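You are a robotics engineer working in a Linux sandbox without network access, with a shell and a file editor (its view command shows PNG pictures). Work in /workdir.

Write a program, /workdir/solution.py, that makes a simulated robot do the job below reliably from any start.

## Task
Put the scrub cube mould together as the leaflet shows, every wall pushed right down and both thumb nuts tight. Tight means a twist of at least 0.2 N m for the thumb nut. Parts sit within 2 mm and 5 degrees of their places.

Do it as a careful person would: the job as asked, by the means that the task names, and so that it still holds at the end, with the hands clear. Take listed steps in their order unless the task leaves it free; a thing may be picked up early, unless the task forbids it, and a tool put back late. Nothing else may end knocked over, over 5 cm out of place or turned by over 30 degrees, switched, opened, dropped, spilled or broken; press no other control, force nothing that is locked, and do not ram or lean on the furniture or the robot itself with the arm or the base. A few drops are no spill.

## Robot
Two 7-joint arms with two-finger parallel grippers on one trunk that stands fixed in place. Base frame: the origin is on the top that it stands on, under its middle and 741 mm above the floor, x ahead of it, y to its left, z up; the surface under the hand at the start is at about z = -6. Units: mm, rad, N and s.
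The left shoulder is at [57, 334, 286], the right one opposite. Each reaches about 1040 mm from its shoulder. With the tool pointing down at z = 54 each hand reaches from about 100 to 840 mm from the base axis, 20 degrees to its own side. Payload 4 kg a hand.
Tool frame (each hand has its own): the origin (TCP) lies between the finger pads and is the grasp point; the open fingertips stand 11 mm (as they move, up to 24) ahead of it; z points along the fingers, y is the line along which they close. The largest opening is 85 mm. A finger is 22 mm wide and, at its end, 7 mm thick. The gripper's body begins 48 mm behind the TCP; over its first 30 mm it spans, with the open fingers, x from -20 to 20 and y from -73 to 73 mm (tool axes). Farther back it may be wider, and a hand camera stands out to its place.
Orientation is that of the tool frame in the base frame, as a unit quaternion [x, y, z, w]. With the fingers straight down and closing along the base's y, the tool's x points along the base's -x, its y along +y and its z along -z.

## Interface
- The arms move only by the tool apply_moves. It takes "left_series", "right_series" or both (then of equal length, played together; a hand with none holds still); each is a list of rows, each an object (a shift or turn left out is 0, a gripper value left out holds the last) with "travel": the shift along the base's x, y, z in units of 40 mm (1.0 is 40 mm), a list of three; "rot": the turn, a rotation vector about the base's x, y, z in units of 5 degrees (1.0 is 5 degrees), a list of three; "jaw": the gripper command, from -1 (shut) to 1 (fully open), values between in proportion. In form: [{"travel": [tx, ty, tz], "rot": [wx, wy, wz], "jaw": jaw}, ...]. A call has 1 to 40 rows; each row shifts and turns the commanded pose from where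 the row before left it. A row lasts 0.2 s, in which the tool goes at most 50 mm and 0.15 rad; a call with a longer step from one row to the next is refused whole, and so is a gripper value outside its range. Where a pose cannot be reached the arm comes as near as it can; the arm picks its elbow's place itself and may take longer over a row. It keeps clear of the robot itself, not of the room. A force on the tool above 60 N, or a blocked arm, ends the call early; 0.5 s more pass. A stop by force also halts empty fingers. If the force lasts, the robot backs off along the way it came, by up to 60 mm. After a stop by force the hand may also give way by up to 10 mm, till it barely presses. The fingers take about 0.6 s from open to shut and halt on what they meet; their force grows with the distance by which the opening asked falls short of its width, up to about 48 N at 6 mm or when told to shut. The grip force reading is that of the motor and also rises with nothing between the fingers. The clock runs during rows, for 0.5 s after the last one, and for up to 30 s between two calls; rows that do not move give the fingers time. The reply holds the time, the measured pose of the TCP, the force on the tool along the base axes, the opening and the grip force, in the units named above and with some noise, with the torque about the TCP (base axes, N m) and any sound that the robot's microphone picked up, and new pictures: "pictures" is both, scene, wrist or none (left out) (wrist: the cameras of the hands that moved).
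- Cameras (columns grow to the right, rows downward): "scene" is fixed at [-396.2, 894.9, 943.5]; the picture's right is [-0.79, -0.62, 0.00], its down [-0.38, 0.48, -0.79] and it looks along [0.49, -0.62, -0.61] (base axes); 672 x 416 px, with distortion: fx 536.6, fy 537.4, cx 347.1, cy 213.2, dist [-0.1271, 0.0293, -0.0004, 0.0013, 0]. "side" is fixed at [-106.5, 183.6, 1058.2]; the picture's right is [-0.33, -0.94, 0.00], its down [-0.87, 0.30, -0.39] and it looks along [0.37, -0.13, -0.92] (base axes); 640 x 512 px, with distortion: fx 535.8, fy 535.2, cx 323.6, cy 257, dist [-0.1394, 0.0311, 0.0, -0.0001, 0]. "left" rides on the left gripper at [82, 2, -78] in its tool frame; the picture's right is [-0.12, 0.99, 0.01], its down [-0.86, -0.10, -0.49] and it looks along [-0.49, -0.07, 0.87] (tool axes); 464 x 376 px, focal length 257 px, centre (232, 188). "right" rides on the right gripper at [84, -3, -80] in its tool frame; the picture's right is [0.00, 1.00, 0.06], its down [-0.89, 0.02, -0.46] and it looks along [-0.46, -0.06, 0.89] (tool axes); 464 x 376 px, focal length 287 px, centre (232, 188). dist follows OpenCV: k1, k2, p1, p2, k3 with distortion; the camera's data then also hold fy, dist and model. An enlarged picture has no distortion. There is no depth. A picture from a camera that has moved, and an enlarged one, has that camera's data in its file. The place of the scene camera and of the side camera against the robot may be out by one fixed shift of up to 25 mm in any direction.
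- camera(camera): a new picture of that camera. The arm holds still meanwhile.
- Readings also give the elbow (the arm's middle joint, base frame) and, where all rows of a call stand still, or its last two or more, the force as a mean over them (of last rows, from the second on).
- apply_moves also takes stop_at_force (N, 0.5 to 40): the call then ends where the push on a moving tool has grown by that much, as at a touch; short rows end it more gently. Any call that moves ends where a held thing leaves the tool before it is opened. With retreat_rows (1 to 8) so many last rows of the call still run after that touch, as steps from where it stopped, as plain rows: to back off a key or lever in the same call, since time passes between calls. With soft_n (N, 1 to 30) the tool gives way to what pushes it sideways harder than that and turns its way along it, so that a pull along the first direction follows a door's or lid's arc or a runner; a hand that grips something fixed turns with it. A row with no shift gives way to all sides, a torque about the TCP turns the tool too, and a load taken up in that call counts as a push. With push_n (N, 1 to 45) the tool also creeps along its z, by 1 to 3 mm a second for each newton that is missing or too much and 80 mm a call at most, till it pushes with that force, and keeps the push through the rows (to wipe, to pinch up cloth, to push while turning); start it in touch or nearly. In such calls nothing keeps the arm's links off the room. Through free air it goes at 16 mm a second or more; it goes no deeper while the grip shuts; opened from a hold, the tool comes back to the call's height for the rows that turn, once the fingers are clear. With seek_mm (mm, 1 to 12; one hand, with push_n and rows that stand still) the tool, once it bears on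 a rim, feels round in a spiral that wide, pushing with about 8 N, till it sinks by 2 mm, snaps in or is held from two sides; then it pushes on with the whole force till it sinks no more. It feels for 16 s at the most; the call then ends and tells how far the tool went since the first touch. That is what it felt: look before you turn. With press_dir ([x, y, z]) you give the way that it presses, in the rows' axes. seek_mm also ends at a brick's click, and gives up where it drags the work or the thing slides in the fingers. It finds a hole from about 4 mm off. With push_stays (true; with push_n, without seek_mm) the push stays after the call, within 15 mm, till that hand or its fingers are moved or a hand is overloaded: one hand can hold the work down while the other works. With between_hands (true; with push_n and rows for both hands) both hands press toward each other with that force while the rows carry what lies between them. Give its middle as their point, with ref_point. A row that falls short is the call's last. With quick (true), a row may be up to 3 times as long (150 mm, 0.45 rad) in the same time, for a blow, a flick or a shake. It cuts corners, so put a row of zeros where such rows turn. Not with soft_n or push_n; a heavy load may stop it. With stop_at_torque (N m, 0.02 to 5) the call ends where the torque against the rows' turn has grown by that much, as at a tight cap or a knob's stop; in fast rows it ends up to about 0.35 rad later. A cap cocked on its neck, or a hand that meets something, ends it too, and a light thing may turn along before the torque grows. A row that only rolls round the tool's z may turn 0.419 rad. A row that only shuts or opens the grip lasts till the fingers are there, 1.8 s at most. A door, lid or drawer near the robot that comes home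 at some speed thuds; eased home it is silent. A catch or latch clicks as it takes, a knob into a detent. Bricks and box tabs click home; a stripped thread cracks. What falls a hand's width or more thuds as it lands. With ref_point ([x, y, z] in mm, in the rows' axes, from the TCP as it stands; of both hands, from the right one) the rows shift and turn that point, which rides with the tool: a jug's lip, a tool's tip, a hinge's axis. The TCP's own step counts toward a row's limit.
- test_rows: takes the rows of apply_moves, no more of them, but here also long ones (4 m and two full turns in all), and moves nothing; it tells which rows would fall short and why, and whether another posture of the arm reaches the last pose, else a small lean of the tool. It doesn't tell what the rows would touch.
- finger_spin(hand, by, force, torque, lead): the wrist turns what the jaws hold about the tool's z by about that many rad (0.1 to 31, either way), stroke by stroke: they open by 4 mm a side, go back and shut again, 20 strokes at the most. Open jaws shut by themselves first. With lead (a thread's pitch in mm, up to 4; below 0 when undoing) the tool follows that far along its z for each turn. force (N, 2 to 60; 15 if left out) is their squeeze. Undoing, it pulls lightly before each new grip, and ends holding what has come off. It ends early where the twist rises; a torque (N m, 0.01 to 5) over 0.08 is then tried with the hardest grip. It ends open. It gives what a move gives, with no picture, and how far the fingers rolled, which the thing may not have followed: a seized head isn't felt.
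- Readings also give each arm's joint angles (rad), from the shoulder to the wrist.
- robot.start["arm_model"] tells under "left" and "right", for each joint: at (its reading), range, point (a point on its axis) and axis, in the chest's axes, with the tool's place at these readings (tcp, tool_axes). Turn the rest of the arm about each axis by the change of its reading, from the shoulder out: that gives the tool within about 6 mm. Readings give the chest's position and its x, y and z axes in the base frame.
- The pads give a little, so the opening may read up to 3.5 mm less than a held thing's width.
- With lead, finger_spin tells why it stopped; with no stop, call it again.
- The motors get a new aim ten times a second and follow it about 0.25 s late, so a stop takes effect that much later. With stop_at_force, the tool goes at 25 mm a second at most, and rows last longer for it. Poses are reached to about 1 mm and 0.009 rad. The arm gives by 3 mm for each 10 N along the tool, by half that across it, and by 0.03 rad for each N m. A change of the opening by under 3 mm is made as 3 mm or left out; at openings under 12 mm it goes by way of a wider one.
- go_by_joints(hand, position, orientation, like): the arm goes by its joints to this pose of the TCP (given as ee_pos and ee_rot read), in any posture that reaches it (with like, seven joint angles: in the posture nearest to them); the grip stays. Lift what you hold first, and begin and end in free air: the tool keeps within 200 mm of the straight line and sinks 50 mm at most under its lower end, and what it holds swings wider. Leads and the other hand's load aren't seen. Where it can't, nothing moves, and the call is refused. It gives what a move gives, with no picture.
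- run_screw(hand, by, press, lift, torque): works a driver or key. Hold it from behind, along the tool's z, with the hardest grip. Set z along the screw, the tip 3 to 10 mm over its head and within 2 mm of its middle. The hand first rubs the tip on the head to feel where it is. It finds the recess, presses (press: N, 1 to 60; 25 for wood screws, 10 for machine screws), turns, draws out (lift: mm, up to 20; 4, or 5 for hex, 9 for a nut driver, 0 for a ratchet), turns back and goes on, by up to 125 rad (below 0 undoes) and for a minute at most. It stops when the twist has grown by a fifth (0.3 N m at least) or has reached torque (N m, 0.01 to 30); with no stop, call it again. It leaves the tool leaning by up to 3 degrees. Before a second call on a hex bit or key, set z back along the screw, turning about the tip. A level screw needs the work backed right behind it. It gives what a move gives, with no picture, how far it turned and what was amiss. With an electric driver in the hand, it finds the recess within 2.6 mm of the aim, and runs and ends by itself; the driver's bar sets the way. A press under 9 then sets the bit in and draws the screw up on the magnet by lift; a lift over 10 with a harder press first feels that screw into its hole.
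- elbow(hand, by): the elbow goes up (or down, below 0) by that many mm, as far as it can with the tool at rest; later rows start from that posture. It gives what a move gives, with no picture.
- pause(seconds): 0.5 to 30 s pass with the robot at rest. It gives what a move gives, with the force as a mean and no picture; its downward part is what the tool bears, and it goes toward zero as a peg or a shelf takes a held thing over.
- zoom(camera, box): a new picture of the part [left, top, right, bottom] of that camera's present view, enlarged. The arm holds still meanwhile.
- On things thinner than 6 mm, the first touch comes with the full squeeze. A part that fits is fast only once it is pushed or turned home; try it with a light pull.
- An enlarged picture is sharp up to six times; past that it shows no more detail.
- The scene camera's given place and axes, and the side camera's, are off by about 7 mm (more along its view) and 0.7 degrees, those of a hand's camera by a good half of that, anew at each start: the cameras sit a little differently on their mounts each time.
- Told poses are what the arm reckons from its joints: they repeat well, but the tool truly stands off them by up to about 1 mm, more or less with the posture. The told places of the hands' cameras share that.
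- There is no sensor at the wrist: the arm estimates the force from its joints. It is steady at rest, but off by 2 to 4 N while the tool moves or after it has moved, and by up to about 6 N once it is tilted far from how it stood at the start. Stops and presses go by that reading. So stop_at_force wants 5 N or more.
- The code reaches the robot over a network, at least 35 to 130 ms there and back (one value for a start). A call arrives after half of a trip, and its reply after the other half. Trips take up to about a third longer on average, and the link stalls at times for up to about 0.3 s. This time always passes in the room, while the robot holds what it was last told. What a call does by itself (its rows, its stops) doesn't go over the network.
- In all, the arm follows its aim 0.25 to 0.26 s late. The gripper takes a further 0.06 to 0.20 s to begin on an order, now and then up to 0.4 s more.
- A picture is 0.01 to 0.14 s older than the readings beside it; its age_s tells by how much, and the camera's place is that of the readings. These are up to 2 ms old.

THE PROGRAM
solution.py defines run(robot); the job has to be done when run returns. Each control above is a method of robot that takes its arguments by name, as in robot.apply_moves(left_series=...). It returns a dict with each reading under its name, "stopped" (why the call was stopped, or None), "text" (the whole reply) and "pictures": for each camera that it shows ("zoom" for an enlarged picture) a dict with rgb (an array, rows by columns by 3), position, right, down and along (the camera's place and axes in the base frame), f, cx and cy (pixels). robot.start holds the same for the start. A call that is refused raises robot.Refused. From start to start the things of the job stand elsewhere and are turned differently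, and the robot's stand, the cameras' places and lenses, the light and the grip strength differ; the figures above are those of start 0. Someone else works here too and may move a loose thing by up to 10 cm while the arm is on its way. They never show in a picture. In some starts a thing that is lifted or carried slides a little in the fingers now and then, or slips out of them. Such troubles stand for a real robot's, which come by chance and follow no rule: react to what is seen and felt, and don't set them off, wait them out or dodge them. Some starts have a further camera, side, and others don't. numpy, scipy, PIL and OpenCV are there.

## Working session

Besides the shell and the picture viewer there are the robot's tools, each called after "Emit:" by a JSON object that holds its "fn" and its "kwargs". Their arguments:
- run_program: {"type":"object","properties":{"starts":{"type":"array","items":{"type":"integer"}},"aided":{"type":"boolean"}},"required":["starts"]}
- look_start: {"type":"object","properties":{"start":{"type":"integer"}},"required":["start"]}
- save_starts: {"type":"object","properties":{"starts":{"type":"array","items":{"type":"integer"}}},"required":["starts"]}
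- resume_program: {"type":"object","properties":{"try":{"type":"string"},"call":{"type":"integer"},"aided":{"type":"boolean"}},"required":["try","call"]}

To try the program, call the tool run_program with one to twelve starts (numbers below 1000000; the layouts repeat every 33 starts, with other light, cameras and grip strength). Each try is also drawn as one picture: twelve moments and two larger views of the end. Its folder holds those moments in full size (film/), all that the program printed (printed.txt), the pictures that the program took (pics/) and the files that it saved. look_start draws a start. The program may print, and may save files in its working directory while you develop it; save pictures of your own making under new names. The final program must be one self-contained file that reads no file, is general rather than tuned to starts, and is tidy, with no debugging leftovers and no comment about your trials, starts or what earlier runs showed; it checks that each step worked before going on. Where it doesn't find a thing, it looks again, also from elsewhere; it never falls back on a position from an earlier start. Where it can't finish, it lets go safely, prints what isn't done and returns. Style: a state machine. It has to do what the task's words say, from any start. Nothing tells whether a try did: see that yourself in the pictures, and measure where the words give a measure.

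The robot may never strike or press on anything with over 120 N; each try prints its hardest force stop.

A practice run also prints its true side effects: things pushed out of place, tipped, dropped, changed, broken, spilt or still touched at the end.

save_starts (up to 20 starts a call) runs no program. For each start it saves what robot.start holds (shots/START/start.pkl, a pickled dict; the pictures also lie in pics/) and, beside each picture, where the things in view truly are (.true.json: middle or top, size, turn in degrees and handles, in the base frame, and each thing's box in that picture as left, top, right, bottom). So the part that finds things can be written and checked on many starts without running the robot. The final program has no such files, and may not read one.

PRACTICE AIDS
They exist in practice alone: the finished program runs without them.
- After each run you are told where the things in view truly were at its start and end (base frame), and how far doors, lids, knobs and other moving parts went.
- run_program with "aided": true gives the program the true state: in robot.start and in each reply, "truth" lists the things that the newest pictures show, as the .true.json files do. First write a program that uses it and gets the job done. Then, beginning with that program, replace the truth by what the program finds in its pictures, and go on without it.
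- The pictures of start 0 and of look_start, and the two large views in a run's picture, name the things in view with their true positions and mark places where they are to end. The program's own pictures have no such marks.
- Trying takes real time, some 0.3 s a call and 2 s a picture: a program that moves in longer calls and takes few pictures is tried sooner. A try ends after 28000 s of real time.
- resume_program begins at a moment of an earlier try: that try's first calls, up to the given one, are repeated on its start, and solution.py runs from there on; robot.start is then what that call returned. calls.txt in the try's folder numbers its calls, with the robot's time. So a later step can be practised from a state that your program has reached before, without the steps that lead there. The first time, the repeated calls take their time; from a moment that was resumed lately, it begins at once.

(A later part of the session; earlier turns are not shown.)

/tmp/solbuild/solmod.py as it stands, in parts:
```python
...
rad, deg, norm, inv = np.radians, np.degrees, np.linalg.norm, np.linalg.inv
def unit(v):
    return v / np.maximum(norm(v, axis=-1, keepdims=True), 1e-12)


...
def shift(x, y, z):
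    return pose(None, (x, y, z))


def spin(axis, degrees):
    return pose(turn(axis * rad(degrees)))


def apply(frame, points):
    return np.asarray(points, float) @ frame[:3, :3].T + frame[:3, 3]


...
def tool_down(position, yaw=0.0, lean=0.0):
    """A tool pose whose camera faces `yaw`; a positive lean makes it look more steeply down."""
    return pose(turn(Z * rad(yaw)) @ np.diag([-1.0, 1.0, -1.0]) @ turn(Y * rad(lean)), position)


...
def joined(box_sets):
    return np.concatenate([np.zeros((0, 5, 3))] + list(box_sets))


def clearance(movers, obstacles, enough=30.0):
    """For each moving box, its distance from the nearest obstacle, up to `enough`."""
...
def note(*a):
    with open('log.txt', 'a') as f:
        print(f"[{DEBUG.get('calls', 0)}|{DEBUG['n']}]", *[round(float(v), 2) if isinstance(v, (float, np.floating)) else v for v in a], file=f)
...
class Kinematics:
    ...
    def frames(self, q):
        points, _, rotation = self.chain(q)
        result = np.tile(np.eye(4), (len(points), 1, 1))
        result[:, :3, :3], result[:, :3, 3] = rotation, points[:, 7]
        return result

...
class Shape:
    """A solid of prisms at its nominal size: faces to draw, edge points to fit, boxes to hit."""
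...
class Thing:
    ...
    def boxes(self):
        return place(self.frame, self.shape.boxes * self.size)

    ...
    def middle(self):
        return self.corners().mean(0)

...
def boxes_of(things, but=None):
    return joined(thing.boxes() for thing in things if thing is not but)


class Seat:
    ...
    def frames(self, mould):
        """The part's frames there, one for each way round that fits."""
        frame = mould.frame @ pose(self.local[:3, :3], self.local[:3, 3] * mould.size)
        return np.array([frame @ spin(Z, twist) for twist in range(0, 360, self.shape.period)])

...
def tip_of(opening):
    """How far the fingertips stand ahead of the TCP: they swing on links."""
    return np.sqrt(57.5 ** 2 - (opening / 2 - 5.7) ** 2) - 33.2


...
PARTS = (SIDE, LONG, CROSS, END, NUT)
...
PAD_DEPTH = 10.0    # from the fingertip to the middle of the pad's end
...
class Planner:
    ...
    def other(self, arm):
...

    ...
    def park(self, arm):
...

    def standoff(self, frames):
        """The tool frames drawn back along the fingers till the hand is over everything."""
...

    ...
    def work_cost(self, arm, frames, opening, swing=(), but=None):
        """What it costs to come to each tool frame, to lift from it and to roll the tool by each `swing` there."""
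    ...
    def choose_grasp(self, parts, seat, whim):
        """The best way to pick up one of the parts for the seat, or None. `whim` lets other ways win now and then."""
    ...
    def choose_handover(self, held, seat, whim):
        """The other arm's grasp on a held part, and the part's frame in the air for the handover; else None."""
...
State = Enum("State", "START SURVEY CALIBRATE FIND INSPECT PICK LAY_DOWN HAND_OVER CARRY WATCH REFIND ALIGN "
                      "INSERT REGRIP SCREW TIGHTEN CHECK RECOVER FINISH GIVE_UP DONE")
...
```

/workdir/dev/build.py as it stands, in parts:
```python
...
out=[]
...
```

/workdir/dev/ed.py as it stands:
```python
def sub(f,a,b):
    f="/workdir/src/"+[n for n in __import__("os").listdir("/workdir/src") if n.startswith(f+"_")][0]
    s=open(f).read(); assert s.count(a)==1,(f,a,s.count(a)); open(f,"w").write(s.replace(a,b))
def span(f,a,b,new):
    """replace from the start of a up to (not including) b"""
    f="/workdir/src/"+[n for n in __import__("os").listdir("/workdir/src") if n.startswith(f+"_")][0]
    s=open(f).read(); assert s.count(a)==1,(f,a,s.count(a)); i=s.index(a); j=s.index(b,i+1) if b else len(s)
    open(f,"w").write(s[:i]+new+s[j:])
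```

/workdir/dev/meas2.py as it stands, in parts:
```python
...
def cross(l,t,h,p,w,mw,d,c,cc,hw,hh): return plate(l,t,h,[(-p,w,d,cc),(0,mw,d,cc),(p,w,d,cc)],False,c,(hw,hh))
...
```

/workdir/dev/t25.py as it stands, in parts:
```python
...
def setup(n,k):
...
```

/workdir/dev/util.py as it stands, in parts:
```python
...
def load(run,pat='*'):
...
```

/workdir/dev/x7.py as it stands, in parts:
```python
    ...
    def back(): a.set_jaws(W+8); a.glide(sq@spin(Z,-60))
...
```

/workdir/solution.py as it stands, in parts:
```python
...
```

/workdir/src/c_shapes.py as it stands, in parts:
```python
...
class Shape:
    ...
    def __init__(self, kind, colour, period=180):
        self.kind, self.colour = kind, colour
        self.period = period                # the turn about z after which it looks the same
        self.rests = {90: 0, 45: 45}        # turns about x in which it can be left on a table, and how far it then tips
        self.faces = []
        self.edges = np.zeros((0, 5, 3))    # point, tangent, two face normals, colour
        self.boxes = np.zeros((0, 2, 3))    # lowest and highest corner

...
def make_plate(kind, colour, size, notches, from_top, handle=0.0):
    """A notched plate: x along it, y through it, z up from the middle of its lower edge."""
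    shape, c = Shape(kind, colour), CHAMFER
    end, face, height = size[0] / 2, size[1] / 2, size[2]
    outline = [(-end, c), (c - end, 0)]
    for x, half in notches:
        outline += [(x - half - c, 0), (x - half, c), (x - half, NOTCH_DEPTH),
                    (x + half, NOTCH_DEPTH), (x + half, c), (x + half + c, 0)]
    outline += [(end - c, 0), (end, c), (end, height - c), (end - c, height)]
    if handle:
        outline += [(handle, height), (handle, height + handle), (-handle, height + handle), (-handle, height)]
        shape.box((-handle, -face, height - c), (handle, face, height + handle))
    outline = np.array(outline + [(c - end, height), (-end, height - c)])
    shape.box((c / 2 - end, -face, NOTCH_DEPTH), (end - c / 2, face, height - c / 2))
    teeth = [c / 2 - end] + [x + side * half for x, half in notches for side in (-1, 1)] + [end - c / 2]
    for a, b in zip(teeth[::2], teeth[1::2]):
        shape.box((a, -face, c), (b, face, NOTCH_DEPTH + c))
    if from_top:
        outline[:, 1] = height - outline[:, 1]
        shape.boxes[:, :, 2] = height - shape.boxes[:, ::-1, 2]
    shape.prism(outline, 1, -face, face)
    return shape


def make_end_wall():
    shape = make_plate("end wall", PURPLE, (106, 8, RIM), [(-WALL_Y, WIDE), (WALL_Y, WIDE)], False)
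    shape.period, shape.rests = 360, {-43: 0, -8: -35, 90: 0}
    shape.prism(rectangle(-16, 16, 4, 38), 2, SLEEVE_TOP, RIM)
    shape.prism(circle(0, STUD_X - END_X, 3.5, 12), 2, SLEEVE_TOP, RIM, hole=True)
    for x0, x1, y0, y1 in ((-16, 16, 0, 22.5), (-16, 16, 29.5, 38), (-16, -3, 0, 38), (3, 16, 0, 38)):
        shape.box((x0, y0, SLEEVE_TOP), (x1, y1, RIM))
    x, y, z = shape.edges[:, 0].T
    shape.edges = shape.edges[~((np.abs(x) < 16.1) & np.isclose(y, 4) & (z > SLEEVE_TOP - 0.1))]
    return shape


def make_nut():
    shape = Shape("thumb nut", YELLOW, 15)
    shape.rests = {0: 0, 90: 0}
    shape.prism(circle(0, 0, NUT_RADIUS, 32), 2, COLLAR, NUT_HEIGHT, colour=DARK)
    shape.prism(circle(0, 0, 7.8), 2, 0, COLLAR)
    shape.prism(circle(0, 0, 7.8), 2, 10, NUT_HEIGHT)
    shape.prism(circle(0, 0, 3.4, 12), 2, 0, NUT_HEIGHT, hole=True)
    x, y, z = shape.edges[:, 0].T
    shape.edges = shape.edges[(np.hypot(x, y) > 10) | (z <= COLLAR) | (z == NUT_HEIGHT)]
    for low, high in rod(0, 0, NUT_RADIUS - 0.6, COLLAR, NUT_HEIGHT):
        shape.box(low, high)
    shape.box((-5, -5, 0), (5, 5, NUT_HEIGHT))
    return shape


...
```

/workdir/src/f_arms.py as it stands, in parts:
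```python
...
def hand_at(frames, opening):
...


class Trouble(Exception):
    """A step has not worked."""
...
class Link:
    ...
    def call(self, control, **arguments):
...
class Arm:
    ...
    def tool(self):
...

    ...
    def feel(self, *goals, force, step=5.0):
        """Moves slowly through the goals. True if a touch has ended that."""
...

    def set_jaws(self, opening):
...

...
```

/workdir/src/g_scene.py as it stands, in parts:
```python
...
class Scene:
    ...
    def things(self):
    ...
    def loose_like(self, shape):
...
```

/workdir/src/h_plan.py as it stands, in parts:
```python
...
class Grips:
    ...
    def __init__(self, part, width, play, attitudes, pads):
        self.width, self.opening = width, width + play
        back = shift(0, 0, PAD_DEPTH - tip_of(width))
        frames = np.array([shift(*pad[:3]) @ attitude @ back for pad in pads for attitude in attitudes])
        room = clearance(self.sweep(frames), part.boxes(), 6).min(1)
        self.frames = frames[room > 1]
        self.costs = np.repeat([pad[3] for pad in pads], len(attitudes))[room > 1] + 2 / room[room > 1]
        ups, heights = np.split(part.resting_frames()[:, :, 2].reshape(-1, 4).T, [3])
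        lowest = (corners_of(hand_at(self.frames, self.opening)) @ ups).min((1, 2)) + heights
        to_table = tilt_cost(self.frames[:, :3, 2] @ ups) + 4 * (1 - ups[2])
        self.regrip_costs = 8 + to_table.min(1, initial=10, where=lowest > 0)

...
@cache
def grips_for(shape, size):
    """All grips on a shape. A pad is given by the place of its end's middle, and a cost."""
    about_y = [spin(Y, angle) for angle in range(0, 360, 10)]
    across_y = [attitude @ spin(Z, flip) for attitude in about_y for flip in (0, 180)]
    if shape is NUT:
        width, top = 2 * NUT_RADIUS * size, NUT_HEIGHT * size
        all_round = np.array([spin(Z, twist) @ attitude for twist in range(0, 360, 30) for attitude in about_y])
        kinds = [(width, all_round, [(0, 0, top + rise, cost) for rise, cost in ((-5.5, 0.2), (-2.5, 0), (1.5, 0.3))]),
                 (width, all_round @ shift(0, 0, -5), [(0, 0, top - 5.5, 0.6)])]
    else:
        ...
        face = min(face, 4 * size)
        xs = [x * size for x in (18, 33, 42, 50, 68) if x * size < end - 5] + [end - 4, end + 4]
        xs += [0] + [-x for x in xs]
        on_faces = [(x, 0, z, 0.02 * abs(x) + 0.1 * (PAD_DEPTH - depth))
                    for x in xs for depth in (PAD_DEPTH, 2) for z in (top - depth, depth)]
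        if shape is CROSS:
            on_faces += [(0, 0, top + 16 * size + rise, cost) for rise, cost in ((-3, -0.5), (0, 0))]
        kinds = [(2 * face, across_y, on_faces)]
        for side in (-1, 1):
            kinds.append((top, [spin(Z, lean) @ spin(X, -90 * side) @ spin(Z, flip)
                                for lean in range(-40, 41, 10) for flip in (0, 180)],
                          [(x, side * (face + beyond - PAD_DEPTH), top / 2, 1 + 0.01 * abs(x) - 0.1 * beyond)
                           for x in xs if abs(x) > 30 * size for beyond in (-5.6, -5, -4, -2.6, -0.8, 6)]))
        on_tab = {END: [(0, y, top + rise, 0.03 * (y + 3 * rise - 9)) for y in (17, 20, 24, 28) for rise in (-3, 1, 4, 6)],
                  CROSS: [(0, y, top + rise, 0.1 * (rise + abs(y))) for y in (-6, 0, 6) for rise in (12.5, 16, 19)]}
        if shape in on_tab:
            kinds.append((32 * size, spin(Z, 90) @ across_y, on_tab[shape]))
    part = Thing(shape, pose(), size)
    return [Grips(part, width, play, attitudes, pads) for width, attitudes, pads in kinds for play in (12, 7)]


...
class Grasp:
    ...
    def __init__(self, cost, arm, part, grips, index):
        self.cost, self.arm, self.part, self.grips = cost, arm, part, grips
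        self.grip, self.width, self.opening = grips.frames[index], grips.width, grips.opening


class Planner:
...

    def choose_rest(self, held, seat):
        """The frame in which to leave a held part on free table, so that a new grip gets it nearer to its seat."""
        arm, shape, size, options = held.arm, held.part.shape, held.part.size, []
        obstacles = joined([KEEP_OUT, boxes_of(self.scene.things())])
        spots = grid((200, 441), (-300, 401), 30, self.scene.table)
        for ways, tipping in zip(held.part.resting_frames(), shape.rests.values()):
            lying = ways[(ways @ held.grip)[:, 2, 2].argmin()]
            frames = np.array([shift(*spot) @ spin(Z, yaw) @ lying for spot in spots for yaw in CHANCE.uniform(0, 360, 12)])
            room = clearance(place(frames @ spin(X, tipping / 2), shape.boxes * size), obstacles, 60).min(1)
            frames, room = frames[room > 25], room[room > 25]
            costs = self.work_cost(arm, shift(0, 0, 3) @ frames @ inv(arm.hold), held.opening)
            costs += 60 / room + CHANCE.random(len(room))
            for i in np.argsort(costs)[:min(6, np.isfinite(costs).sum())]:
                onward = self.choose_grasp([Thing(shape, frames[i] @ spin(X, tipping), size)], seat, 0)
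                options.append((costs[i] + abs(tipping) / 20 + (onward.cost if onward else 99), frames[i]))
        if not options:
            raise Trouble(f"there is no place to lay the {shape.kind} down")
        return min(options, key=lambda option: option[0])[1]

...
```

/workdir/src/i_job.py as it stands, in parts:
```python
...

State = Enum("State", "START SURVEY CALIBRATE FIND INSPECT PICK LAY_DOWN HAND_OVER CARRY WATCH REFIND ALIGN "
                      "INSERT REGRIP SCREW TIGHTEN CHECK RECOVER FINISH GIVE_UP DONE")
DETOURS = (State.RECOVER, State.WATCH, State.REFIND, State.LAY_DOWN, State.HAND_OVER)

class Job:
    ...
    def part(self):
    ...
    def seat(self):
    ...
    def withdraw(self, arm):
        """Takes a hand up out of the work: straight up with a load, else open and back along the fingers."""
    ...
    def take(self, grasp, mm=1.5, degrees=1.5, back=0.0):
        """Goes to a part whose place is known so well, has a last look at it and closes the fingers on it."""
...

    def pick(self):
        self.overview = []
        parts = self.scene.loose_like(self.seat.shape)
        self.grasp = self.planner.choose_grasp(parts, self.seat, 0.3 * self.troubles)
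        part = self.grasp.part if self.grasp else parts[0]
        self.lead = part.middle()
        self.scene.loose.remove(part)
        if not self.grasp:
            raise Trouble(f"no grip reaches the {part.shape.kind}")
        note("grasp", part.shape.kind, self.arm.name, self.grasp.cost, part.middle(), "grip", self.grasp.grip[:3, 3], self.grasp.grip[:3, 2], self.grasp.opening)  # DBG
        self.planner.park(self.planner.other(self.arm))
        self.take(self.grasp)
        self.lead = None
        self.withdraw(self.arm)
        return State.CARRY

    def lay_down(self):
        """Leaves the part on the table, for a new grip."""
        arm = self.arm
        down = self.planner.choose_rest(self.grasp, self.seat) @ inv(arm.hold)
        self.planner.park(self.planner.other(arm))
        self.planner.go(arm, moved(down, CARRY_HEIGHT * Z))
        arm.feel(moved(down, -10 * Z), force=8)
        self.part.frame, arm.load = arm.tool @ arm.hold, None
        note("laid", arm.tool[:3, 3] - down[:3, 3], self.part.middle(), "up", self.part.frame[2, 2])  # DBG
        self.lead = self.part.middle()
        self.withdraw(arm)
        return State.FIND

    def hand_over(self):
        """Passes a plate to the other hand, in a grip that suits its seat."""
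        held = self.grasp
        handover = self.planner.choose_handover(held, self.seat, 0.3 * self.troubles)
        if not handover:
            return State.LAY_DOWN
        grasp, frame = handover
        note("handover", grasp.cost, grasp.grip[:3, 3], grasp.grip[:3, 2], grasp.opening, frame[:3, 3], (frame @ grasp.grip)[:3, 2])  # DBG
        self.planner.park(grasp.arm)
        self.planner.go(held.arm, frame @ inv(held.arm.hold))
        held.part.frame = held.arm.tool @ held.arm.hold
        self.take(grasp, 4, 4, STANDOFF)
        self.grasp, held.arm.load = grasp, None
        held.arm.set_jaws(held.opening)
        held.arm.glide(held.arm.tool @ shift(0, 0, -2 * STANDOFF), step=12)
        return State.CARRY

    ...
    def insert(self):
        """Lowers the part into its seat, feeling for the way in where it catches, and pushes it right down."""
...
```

```bash
cd /workdir && cp -r src /tmp/src_021 && cat dev/t26.py && python - <<'E'
import sys; sys.path.insert(0,'dev')
from ed import *
span('h','        for side in (-1, 1):\n            kinds.append((top,','        on_tab =','''        for askew, beyond in product((0, 10, 20), (-1.4, -0.8, 6)):
            kinds.append((*across_edges(top, 2 * face, askew, beyond),
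                          [(x, 0, top / 2, 1 + 0.01 * abs(x) + 0.1 * askew - min(beyond, 0))
                           for x in xs if abs(x) > 30 * size]))
''')
sub('h','''@cache
def grips_for(''','''def across_edges(height, thickness, askew, beyond):
    """The width and the attitudes of grips on a plate's two long edges, whose pads reach so far beyond its back."""
    cosine, sine = np.cos(rad(askew)), np.sin(rad(askew))
    attitudes = []
    for roll, lean, flip in product({askew, -askew, 180 + askew, 180 - askew}, range(-40, 41, 10), (0, 180)):
        corner = PAD_DEPTH * np.cos(rad(lean)) + 11 * abs(np.sin(rad(lean)))
        depth = (height * sine + thickness * cosine) / 2 + beyond - corner
        attitudes.append(spin(X, roll - 90) @ shift(0, 0, depth) @ spin(Y, lean) @ spin(Z, flip))
    return height * cosine + thickness * sine, attitudes


@cache
def grips_for(''')
sub('h','''        self.frames = frames[room > 1]
''','''        room *= clearance(hand_at(frames, width - 10)[:, :2], part.boxes()).max(1) < -2.2
        self.frames = frames[room > 1]
''')
sub('h','''        self.grip, self.width, self.opening = grips.frames[index], grips.width, grips.opening
''','''        self.grip, self.width, self.opening = grips.frames[index], grips.width, grips.opening
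        self.offered = False    # whether the other hand has tried to take the part from this grasp
''')
sub('i','''        handover = self.planner.choose_handover(held, self.seat, 0.3 * self.troubles)
        if not handover:
            return State.LAY_DOWN
        grasp, frame = handover
''','''        handover = not held.offered and self.planner.choose_handover(held, self.seat, 0.3 * self.troubles)
        if not handover:
            return State.LAY_DOWN
        (grasp, frame), held.offered = handover, True
''')
E
python - <<'E'
import sys; sys.path.insert(0,'/workdir/dev')
from sol import *
for s in PARTS:
    t=time.time(); print(s.kind,[len(g.frames) for g in grips_for(s,0.93)],round(time.time()-t,1))
E
time python dev/t26.py | tail -30
```

```text
from t25 import *
D=pickle.load(open('/workdir/dev/drops.pkl','rb'))
def ev(d):
    i,n,k,t,F=d; J,part=setup(n,k); part.frame=F; P=J.planner; seat=SEATS[k]
    g=P.choose_grasp([part],seat,0); r='NONE'
    if g:
        J.scene.loose.remove(part); g.arm.load,g.arm.hold=part,inv(g.grip); r='ok'
        if not np.isfinite(P.seat_costs(g.arm,seat,g.grip[None],g.opening)).any():
            r='hand' if part.shape not in (END,NUT) and P.choose_handover(g,seat,0) else 'lay'
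            if r=='lay':
                try: P.choose_rest(g,seat)
                except Trouble: r='NOREST'
    return r,f'{i}:{part.shape.kind[:4]} t{t:.1f} up{F[2,2]:.1f} z{part.middle()[2]-J.scene.table:.0f}'
if __name__=='__main__':
    sel=[d for d in D if len(sys.argv)<2 or str(d[0]) in sys.argv[1:]]
    R=Pool(2).map(ev,sel,1); print(Counter(r for r,_ in R))
    for k in ('hand','lay','NOREST','NONE'): print(k,'; '.join(s for r,s in R if r==k))
side wall [2862, 2862, 424, 424, 432, 432, 420, 420, 844, 844, 840, 840, 832, 832, 840, 840, 832, 832, 824, 824] 1.5
long divider [2728, 2728, 296, 296, 296, 296, 360, 360, 608, 608, 656, 656, 720, 720, 656, 656, 656, 656, 720, 720] 0.9
cross divider [2532, 2532, 168, 168, 192, 192, 288, 288, 440, 440, 488, 488, 560, 560, 472, 472, 496, 496, 528, 528, 422, 414] 1.0
end wall [1888, 1880, 272, 272, 280, 280, 276, 276, 548, 528, 548, 524, 524, 504, 516, 512, 516, 508, 488, 488, 698, 686] 1.1
thumb nut [1296, 1296, 432, 432] 0.2
Counter({'ok': 67, 'hand': 18, 'lay': 15, 'NONE': 8, 'NOREST': 2})
hand 6:cros t0.0 up-0.0 z20; 14:side t0.0 up0.0 z22; 23:side t0.1 up0.4 z22; 37:side t0.1 up0.4 z21; 38:long t0.0 up0.3 z15; 40:cros t0.9 up-0.0 z59; 56:cros t0.0 up-0.4 z16; 61:cros t0.7 up-0.0 z14; 62:cros t0.8 up-0.1 z57; 88:cros t0.7 up0.0 z2; 102:cros t0.8 up0.0 z57; 108:side t0.1 up0.8 z33; 111:cros t0.0 up0.0 z20; 113:long t0.0 up0.3 z16; 119:cros t0.8 up-0.0 z62; 121:long t0.0 up0.4 z18; 125:cros t0.0 up0.0 z19; 127:cros t0.0 up0.0 z21
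lay 12:end  t1.0 up0.6 z57; 13:thum t0.8 up-0.0 z12; 16:cros t0.0 up0.3 z19; 32:thum t0.4 up-0.0 z13; 46:cros t0.0 up0.3 z20; 53:end  t0.3 up0.6 z10; 55:thum t0.2 up0.0 z12; 67:end  t0.0 up0.0 z21; 70:end  t0.3 up0.7 z14; 73:thum t0.0 up0.0 z20; 90:end  t0.5 up-0.0 z21; 95:cros t1.0 up0.4 z66; 100:end  t0.3 up0.0 z39; 101:cros t0.0 up0.5 z15; 126:cros t1.0 up0.0 z59
NOREST 28:end  t0.8 up-1.0 z42; 80:thum t0.0 up-1.0 z16
NONE 7:thum t0.8 up0.8 z29; 60:side t0.0 up-0.5 z15; 65:side t0.0 up0.6 z17; 69:side t0.0 up0.8 z27; 99:thum t0.5 up0.0 z30; 105:long t1.0 up0.7 z34; 112:side t0.8 up0.5 z15; 124:thum t1.0 up0.5 z29
real	4m23.757s
user	7m37.343s
sys	0m56.379s
```

```bash
cd /workdir && python - <<'E'
import sys; sys.path.insert(0,'dev')
from ed import *
sub('c','''        self.rests = {90: 0, 45: 45}        # turns about x in which it can be left on a table, and how far it then tips
''','''        self.rests = {}                     # turns about x in which it can be left on a table, and how far it then tips
''')
sub('c','''    shape, c = Shape(kind, colour), CHAMFER
''','''    shape, c = Shape(kind, colour), CHAMFER
    shape.rests = {roll: 90 - roll for roll in (45, 70, 90, 110, 135)}
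''')
sub('c','{-43: 0, -8: -35, 90: 0}','{-43: 0, -8: -35, 90: 0, 180: 0}')
sub('c','shape.rests = {0: 0, 90: 0}','shape.rests = {0: 0, 90: 0, 180: 0}')
sub('h','''    def choose_rest(self''','''    def choose_push(self, part):
        """An arm, and the two tool frames between which its shut fingers push a part toward free table."""
        points, others = CHANCE.choice(part.points(), 1500), joined([KEEP_OUT, boxes_of(self.scene.things(), but=part)])
        ways = unit(CHANCE.normal(size=points.shape) * (1, 1, 0))
        room = np.array([[clearance(part.boxes() + np.outer((0, 0, 0, length, 0), way), others, 25).min()
                          for length in (0, 4, 12, 22, 35)] for way in ways])
        levers = np.abs(np.cross(points - part.middle(), ways)[:, 2])
        costs = np.where(room.min(1) > np.minimum(room[:, 0], 0) - 1, 0.05 * levers - 0.3 * room[:, -1], np.inf)
        attitudes = CHANCE.normal(0, (180, 20), (len(points), 2))
        frames = np.array([[tool_down(point + length * way, *attitude) for length in (-20, 2, 25)]
                           for point, way, attitude in zip(points, ways, attitudes)]) @ shift(0, 0, -tip_of(0))
        costs = np.array([costs + sum(self.work_cost(arm, frames[:, k], 0, but=part if k else None) for k in range(3))
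                          for arm in self.arms])
        if costs.min() == np.inf:
            raise Trouble(f"no hand reaches the {part.shape.kind}")
        arm, best = np.unravel_index(costs.argmin(), costs.shape)
        return self.arms[arm], frames[best, 0], frames[best, 2]

    def choose_rest(self''')
sub('h','CHANCE.choice(part.points(), 1500), joined','CHANCE.choice(part.points(), 1500) - 3 * Z, joined')
sub('h','''        points, others = CHANCE.choice(part.points(), 1500) - 3 * Z, joined([KEEP_OUT, boxes_of(self.scene.things(), but=part)])
''','''        points = CHANCE.choice(part.points(), 1500) - 3 * Z
        others = joined([KEEP_OUT, boxes_of(self.scene.things(), but=part)])
''')
span('i','    def pick(self):','    def lay_down(','''    def pick(self):
        self.overview = []
        self.grasp = self.planner.choose_grasp(self.scene.loose_like(self.seat.shape), self.seat, 0.3 * self.troubles)
        if not self.grasp:
            return State.NUDGE
        self.lead = self.part.middle()
        self.scene.loose.remove(self.part)
        note("grasp", self.part.shape.kind, self.arm.name, self.grasp.cost, self.part.middle(), "grip", self.grasp.grip[:3, 3], self.grasp.grip[:3, 2], self.grasp.opening)  # DBG
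        self.planner.park(self.planner.other(self.arm))
        self.take(self.grasp)
        self.lead = None
        self.withdraw(self.arm)
        return State.CARRY

    def nudge(self):
        """Has a new look at a part that no grip reaches; after that, pushes it toward free table."""
        planner, part = self.planner, self.scene.loose_like(self.seat.shape)[0]
        self.lead = part.middle()
        if self.visits[State.INSPECT]:
            arm, start, end = planner.choose_push(part)
            note("nudge", arm.name, part.middle(), start[:3, 3], end[:3, 3], start[:3, 2])  # DBG
            planner.park(planner.other(arm))
            arm.set_jaws(0)
            planner.go(arm, planner.standoff(start))
            arm.feel(start, end, force=10)
            self.withdraw(arm)
        self.scene.loose.remove(part)
        return State.FIND

''')
sub('i','''INSPECT PICK LAY_DOWN HAND_OVER CARRY WATCH REFIND ALIGN "
                      "INSERT''','''INSPECT PICK NUDGE LAY_DOWN HAND_OVER CARRY WATCH REFIND "
                      "ALIGN INSERT''')
sub('i','State.REFIND, State.LAY_DOWN,','State.REFIND, State.NUDGE, State.LAY_DOWN,')
E
cat > dev/t32.py <<'E'
from t25 import *
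D=pickle.load(open('/workdir/dev/drops.pkl','rb'))
for i,n,k,t,F in D:
    if i in (7,60,65,69,99,105,112,124):
        J,part=setup(n,k); part.frame=F; t0=time.time()
        try:
            a,s,e=J.planner.choose_push(part); w=e[:3,3]-s[:3,3]
            print(i,a.name,'way in part',(F[:3,:3].T@w).round(),'tip',apply(inv(F)@s,[0,0,tip_of(0)]).round(),s[:3,2],round(time.time()-t0,1))
        except Trouble as x: print(i,x)
E
cd dev && python t32.py; python t26.py 28 80 23 37 56 121 16 46
cat > /workdir/dev/x_drop.py <<'E'
_pick, _regrip = Job.pick, Job.regrip
def pick(self):
    state = _pick(self)
    if self.visits[State.PICK] == 1 and state is State.CARRY:
        arm = self.arm
        rnd = np.random.default_rng(int(abs(arm.tool[0, 3]) * 100))
        f = rnd.choice([0.15, 0.75]) * rnd.random()
        goal = arm.tool.copy()
        goal[:2, 3] += f * (self.scene.mould.middle() - goal[:3, 3])[:2]
        with suppress(Trouble):
            self.planner.go(arm, goal)
        note("TEST DROP", f, arm.tool[:3, 3])
        arm.set_jaws(self.grasp.width + 8)
        self.link.call("pause", seconds=0.6)
        arm.set_jaws(0)
        raise Trouble("test drop")
    return state
def regrip(self):
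    raise Enough
Job.pick, Job.regrip = pick, regrip
def run(robot):
    with suppress(Enough):
        Job(robot).run()
E
cd /workdir && python dev/build.py src/[a-y]_*.py dev/x_drop.py && tail -5 solution.py && python -c "import solution"
```

```text
7 no hand reaches the thumb nut
60 left way in part [ 0. 23. 39.] tip [ -4.  -9. -16.] [ 0.03  0.03 -1.  ] 2.5
65 left way in part [ 11. -24. -36.] tip [-8. 10. 63.] [-0.   -0.07 -1.  ] 2.7
69 left way in part [45. -1.  1.] tip [-99.   3.  20.] [ 0.17 -0.06 -0.98] 2.7
99 no hand reaches the thumb nut
105 no hand reaches the long divider
112 left way in part [ 23. -20. -33.] tip [-92.  11.  60.] [ 0. -0. -1.] 2.6
124 no hand reaches the thumb nut
Counter({'lay': 4, 'hand': 4})
hand 23:side t0.1 up0.4 z22; 37:side t0.1 up0.4 z21; 56:cros t0.0 up-0.4 z16; 121:long t0.0 up0.4 z18
lay 16:cros t0.0 up0.3 z19; 28:end  t0.8 up-1.0 z42; 46:cros t0.0 up0.3 z20; 80:thum t0.0 up-1.0 z16
NOREST 
NONE 
    raise Enough
Job.pick, Job.regrip = pick, regrip
def run(robot):
    with suppress(Enough):
        Job(robot).run()
```

Emit:
{"fn": "run_program", "kwargs": {"starts": [4,6,31,25], "aided": true}}

```text
start 4: the program ran to its end; ended at 1953 s after 909 calls; force stops 0; side effects: mould nut0 is still touched; picture: runs/023_start4/film.png
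truly, at the start (base frame, mm): mould base middle [211.0, 68.0, 36.0], turned 98.0 degrees; side wall middle [277.0, 408.0, 31.0], turned 99.0 degrees; long divider middle [230.0, 401.0, 31.0], turned 99.0 degrees; side wall middle [324.0, 416.0, 31.0], turned 99.0 degrees; cross divider middle [254.0, -136.0, 35.0], turned -173.0 degrees; cross divider middle [259.0, -184.0, 35.0], turned -173.0 degrees; cross divider middle [265.0, -231.0, 35.0], turned -173.0 degrees; end wall middle [272.0, -296.0, 27.0], turned -173.0 degrees; end wall middle [329.0, -345.0, 16.0], turned 63.0 degrees; thumb nut middle [168.0, 439.0, 14.0], turned -161.0 degrees; thumb nut middle [196.0, 359.0, 14.0], turned 162.0 degrees; mould leaflet middle [582.0, -12.0, 130.0], turned -85.0 degrees; divider board middle [267.0, -252.0, 18.0], turned -83.0 degrees; wall board middle [246.0, 403.0, 6.0], turned -81.0 degrees; lilac sampler box left back ear middle [469.0, 256.0, 663.0], turned to 0.0 degrees (shut 90.0, open 0.0); lilac sampler box left side middle [479.0, 174.0, 663.0], turned to 0.0 degrees (shut 90.0, open 0.0)
truly, at the end (base frame, mm): mould base middle [210.0, 68.0, 36.0], turned 98.0 degrees; side wall middle [172.0, 63.0, 35.0], turned 98.0 degrees; long divider middle [210.0, 68.0, 35.0], turned 98.0 degrees; side wall middle [249.0, 73.0, 35.0], turned 98.0 degrees; cross divider middle [211.0, 68.0, 48.0], turned -172.0 degrees; cross divider middle [206.0, 103.0, 48.0], turned -172.0 degrees; cross divider middle [215.0, 34.0, 48.0], turned -172.0 degrees; end wall middle [223.0, -21.0, 39.0], turned -172.0 degrees; end wall middle [198.0, 157.0, 39.0], turned 8.0 degrees; thumb nut middle [224.0, -30.0, 75.0], turned -138.0 degrees; thumb nut middle [171.0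, 261.0, 5.0], turned 113.0 degrees; washcloth middle [249.0, 637.0, 15.0], its own corners [[147.0, 631.0, 0.0], [245.0, 580.0, 0.0], [407.0, 694.0, 0.0], [190.0, 730.0, 2.0]], 38% lying open; divider board middle [282.0, -250.0, 18.0], turned -87.0 degrees; wall board middle [246.0, 404.0, 6.0], turned -81.0 degrees; mould leaflet middle [582.0, -12.0, 130.0], turned -85.0 degrees
truly, parts that move: lilac sampler box left back ear turns from 90 (shut) to 0 (open) degrees: 0 at the start, 0 to 0 on the way, 0 at the end; lilac sampler box left side turns from 90 (shut) to 0 (open) degrees: 0 at the start, 0 to 0 on the way, 0 at the end; lilac sampler box left front ear turns from 90 (shut) to 0 (open) degrees: -0 at the start, -0 to -0 on the way, -0 at the end; lilac sampler box front wall turns from 90 (shut) to 0 (open) degrees: -0 at the start, -0 to -0 on the way, -0 at the end
pick: test drop
align: the left arm was stopped: stopped in row 5 (left hand): the held thing left the tool; the commanded pose is now the measured one
pick: test drop
pick: test drop
pick: test drop
pick: the left arm was stopped: stopped in row 3 (left hand): the held thing left the tool; the commanded pose is now the measured one
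pick: test drop
pick: test drop
pick: the fingers have not closed on the cross divider
pick: the fingers have not closed on the cross divider
pick: the fingers have not closed on the cross divider
pick: the end wall is not where it was
pick: test drop
carry: the left arm was stopped: stopped (left hand): the held thing left the tool; the commanded pose is now the measured one
pick: test drop

start 6: the program ran to its end; ended at 1671 s after 782 calls; force stops 0; side effects: mould nut1 is still touched; picture: runs/023_start6/film.png
truly, at the start (base frame, mm): mould base middle [254.0, -96.0, 36.0], turned 132.0 degrees; side wall middle [268.0, 242.0, 31.0], turned 91.0 degrees; long divider middle [224.0, 242.0, 31.0], turned 91.0 degrees; side wall middle [312.0, 242.0, 31.0], turned 91.0 degrees; cross divider middle [201.0, -303.0, 35.0], turned -157.0 degrees; cross divider middle [219.0, -344.0, 35.0], turned -157.0 degrees; cross divider middle [236.0, -384.0, 35.0], turned -157.0 degrees; end wall middle [249.0, -424.0, 26.0], turned -151.0 degrees; end wall middle [153.0, -524.0, 5.0], turned 61.0 degrees; thumb nut middle [156.0, 308.0, 16.0], turned -116.0 degrees; thumb nut middle [217.0, 149.0, 16.0], turned 10.0 degrees; mould leaflet middle [544.0, -188.0, 133.0], turned -79.0 degrees; divider board middle [244.0, -402.0, 20.0], turned -67.0 degrees; wall board middle [238.0, 242.0, 9.0], turned -89.0 degrees; lilac sampler box left side middle [455.0, -4.0, 666.0], turned to 0.0 degrees (shut 90.0, open 0.0); lilac sampler box left front ear middle [458.0, -89.0, 666.0], turned to -0.0 degrees (shut 90.0, open 0.0)
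truly, at the end (base frame, mm): mould base middle [255.0, -96.0, 36.0], turned 132.0 degrees; side wall middle [228.0, -121.0, 35.0], turned 133.0 degrees; long divider middle [256.0, -96.0, 35.0], turned 132.0 degrees; side wall middle [282.0, -72.0, 35.0], turned -47.0 degrees; cross divider middle [256.0, -96.0, 47.0], turned -138.0 degrees; cross divider middle [234.0, -72.0, 47.0], turned -138.0 degrees; cross divider middle [277.0, -120.0, 47.0], turned -138.0 degrees; end wall middle [199.0, -34.0, 39.0], turned 42.0 degrees; end wall middle [312.0, -158.0, 39.0], turned -138.0 degrees; thumb nut middle [154.0, 308.0, 16.0], turned -115.0 degrees; thumb nut middle [318.0, -165.0, 72.0], turned -52.0 degrees; mould leaflet middle [544.0, -188.0, 133.0], turned -79.0 degrees; washcloth middle [263.0, 476.0, 18.0], its own corners [[160.0, 478.0, 3.0], [254.0, 420.0, 3.0], [425.0, 520.0, 3.0], [212.0, 574.0, 5.0]], 38% lying open; divider board middle [244.0, -402.0, 20.0], turned -67.0 degrees; jar lid middle [-42.0, 854.0, 219.0], turned 0.0 degrees; wall board middle [238.0, 241.0, 9.0], turned -89.0 degrees
truly, parts that move: lilac sampler box left side turns from 90 (shut) to 0 (open) degrees: 0 at the start, 0 to 0 on the way, 0 at the end; lilac sampler box left front ear turns from 90 (shut) to 0 (open) degrees: -0 at the start, -0 to -0 on the way, -0 at the end; lilac sampler box left back ear turns from 90 (shut) to 0 (open) degrees: 0 at the start, 0 to 0 on the way, 0 at the end
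pick: test drop
carry: the left arm was stopped: stopped (left hand): the held thing left the tool; the commanded pose is now the measured one
pick: test drop
pick: the right arm was stopped: stopped in row 3 (right hand): the held thing left the tool; the commanded pose is now the measured one
check: the long divider does not sit in its place
pick: the left arm was stopped: stopped in row 3 (left hand): the held thing left the tool; the commanded pose is now the measured one
pick: test drop
pick: the left arm was stopped: stopped in row 4 (left hand): the held thing left the tool; the commanded pose is now the measured one
nudge: no hand reaches the cross divider
nudge: no hand reaches the cross divider
pick: test drop
pick: test drop
pick: the fingers have met something on their way to the end wall
pick: test drop

start 31: the program ran to its end; ended at 1053 s after 463 calls; force stops 0; side effects: none; picture: runs/023_start31/film.png
truly, at the start (base frame, mm): mould base middle [254.0, -6.0, 29.0], turned -46.0 degrees; side wall middle [283.0, 316.0, 24.0], turned 82.0 degrees; long divider middle [251.0, 322.0, 24.0], turned 85.0 degrees; side wall middle [328.0, 309.0, 24.0], turned 82.0 degrees; cross divider middle [218.0, -228.0, 28.0], turned 171.0 degrees; cross divider middle [215.0, -259.0, 28.0], turned 175.0 degrees; cross divider middle [205.0, -284.0, 28.0], turned 175.0 degrees; end wall middle [205.0, -366.0, 20.0], turned 175.0 degrees; end wall middle [200.0, -439.0, 20.0], turned -35.0 degrees; thumb nut middle [148.0, 362.0, 0.0], turned -169.0 degrees; thumb nut middle [172.0, 251.0, 8.0], turned 41.0 degrees; mould leaflet middle [513.0, -39.0, 125.0], turned -89.0 degrees; wall board middle [253.0, 320.0, 1.0], turned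 -98.0 degrees; divider board middle [209.0, -324.0, 12.0], turned -95.0 degrees
truly, at the end (base frame, mm): mould base middle [254.0, -5.0, 29.0], turned -46.0 degrees; side wall middle [280.0, 21.0, 28.0], turned 134.0 degrees; long divider middle [245.0, 320.0, 10.0], turned 90.0 degrees; side wall middle [227.0, -32.0, 28.0], turned -46.0 degrees; cross divider middle [218.0, -228.0, 28.0], turned 171.0 degrees; cross divider middle [215.0, -259.0, 28.0], turned 175.0 degrees; cross divider middle [205.0, -284.0, 28.0], turned 175.0 degrees; end wall middle [205.0, -366.0, 20.0], turned 175.0 degrees; end wall middle [200.0, -439.0, 20.0], turned -35.0 degrees; thumb nut middle [131.0, 364.0, 0.0], turned -177.0 degrees; thumb nut middle [158.0, 247.0, 8.0], turned 44.0 degrees; wall board middle [248.0, 328.0, 1.0], turned -90.0 degrees; washcloth middle [271.0, 553.0, 10.0], its own corners [[169.0, 555.0, -5.0], [263.0, 496.0, -5.0], [433.0, 597.0, -5.0], [220.0, 650.0, -3.0]], 38% lying open; mould leaflet middle [513.0, -39.0, 125.0], turned -89.0 degrees
pick: test drop
pick: test drop
pick: the long divider is not where it was
pick: the fingers have not closed on the long divider
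pick: the fingers have not closed on the long divider
pick: the fingers have not closed on the long divider
pick: the fingers have not closed on the long divider
pick: the fingers have not closed on the long divider
pick: the fingers have not closed on the long divider
pick: the fingers have not closed on the long divider
pick: the fingers have not closed on the long divider
Not done: long divider, cross divider, cross divider, cross divider, end wall, end wall, thumb nut, thumb nut

start 25: the program ran to its end; ended at 1643 s after 747 calls; force stops 0; side effects: none; picture: runs/023_start25/film.png
truly, at the start (base frame, mm): mould base middle [206.0, -12.0, 33.0], turned 8.0 degrees; side wall middle [296.0, 330.0, 28.0], turned 111.0 degrees; long divider middle [253.0, 313.0, 28.0], turned 111.0 degrees; side wall middle [338.0, 346.0, 28.0], turned 111.0 degrees; cross divider middle [265.0, -235.0, 32.0], turned -166.0 degrees; cross divider middle [276.0, -279.0, 32.0], turned -166.0 degrees; cross divider middle [300.0, -299.0, 32.0], turned -171.0 degrees; end wall middle [302.0, -384.0, 24.0], turned -166.0 degrees; end wall middle [352.0, -453.0, 10.0], turned 13.0 degrees; thumb nut middle [184.0, 354.0, 12.0], turned 96.0 degrees; thumb nut middle [258.0, 224.0, 12.0], turned -114.0 degrees; mould leaflet middle [548.0, -22.0, 128.0], turned -76.0 degrees; divider board middle [292.0, -343.0, 16.0], turned -76.0 degrees; wall board middle [267.0, 319.0, 5.0], turned -69.0 degrees
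truly, at the end (base frame, mm): mould base middle [206.0, -12.0, 33.0], turned 8.0 degrees; side wall middle [211.0, -49.0, 32.0], turned -172.0 degrees; long divider middle [206.0, -12.0, 32.0], turned -172.0 degrees; side wall middle [201.0, 25.0, 32.0], turned -172.0 degrees; cross divider middle [206.0, -12.0, 44.0], turned 98.0 degrees; cross divider middle [173.0, -17.0, 44.0], turned 97.0 degrees; cross divider middle [402.0, -213.0, -2.0], turned 102.0 degrees; end wall middle [302.0, -384.0, 24.0], turned -166.0 degrees; end wall middle [352.0, -453.0, 10.0], turned 13.0 degrees; thumb nut middle [184.0, 354.0, 12.0], turned 96.0 degrees; thumb nut middle [253.0, 225.0, 12.0], turned -109.0 degrees; divider board middle [292.0, -343.0, 16.0], turned -76.0 degrees; mould leaflet middle [548.0, -22.0, 128.0], turned -76.0 degrees
pick: test drop
pick: test drop
carry: the left arm was stopped: stopped (left hand): the held thing left the tool; the commanded pose is now the measured one
hand_over: the right arm was stopped: stopped (right hand): the held thing left the tool; the commanded pose is now the measured one
pick: test drop
pick: the fingers have not closed on the long divider
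hand_over: the long divider is not where it was
pick: the left arm was stopped: stopped in row 4 (left hand): the held thing left the tool; the commanded pose is now the measured one
pick: test drop
pick: test drop
pick: test drop
carry: the right arm was stopped: stopped (right hand): the held thing left the tool; the commanded pose is now the measured one
pick: the fingers have not closed on the cross divider
carry: the left arm finds no free way
carry: the left arm finds no free way
carry: the left arm finds no free way
carry: the left arm finds no free way
carry: the left arm finds no free way
carry: the left arm finds no free way
Not done: cross divider, end wall, end wall, thumb nut, thumb nut
```

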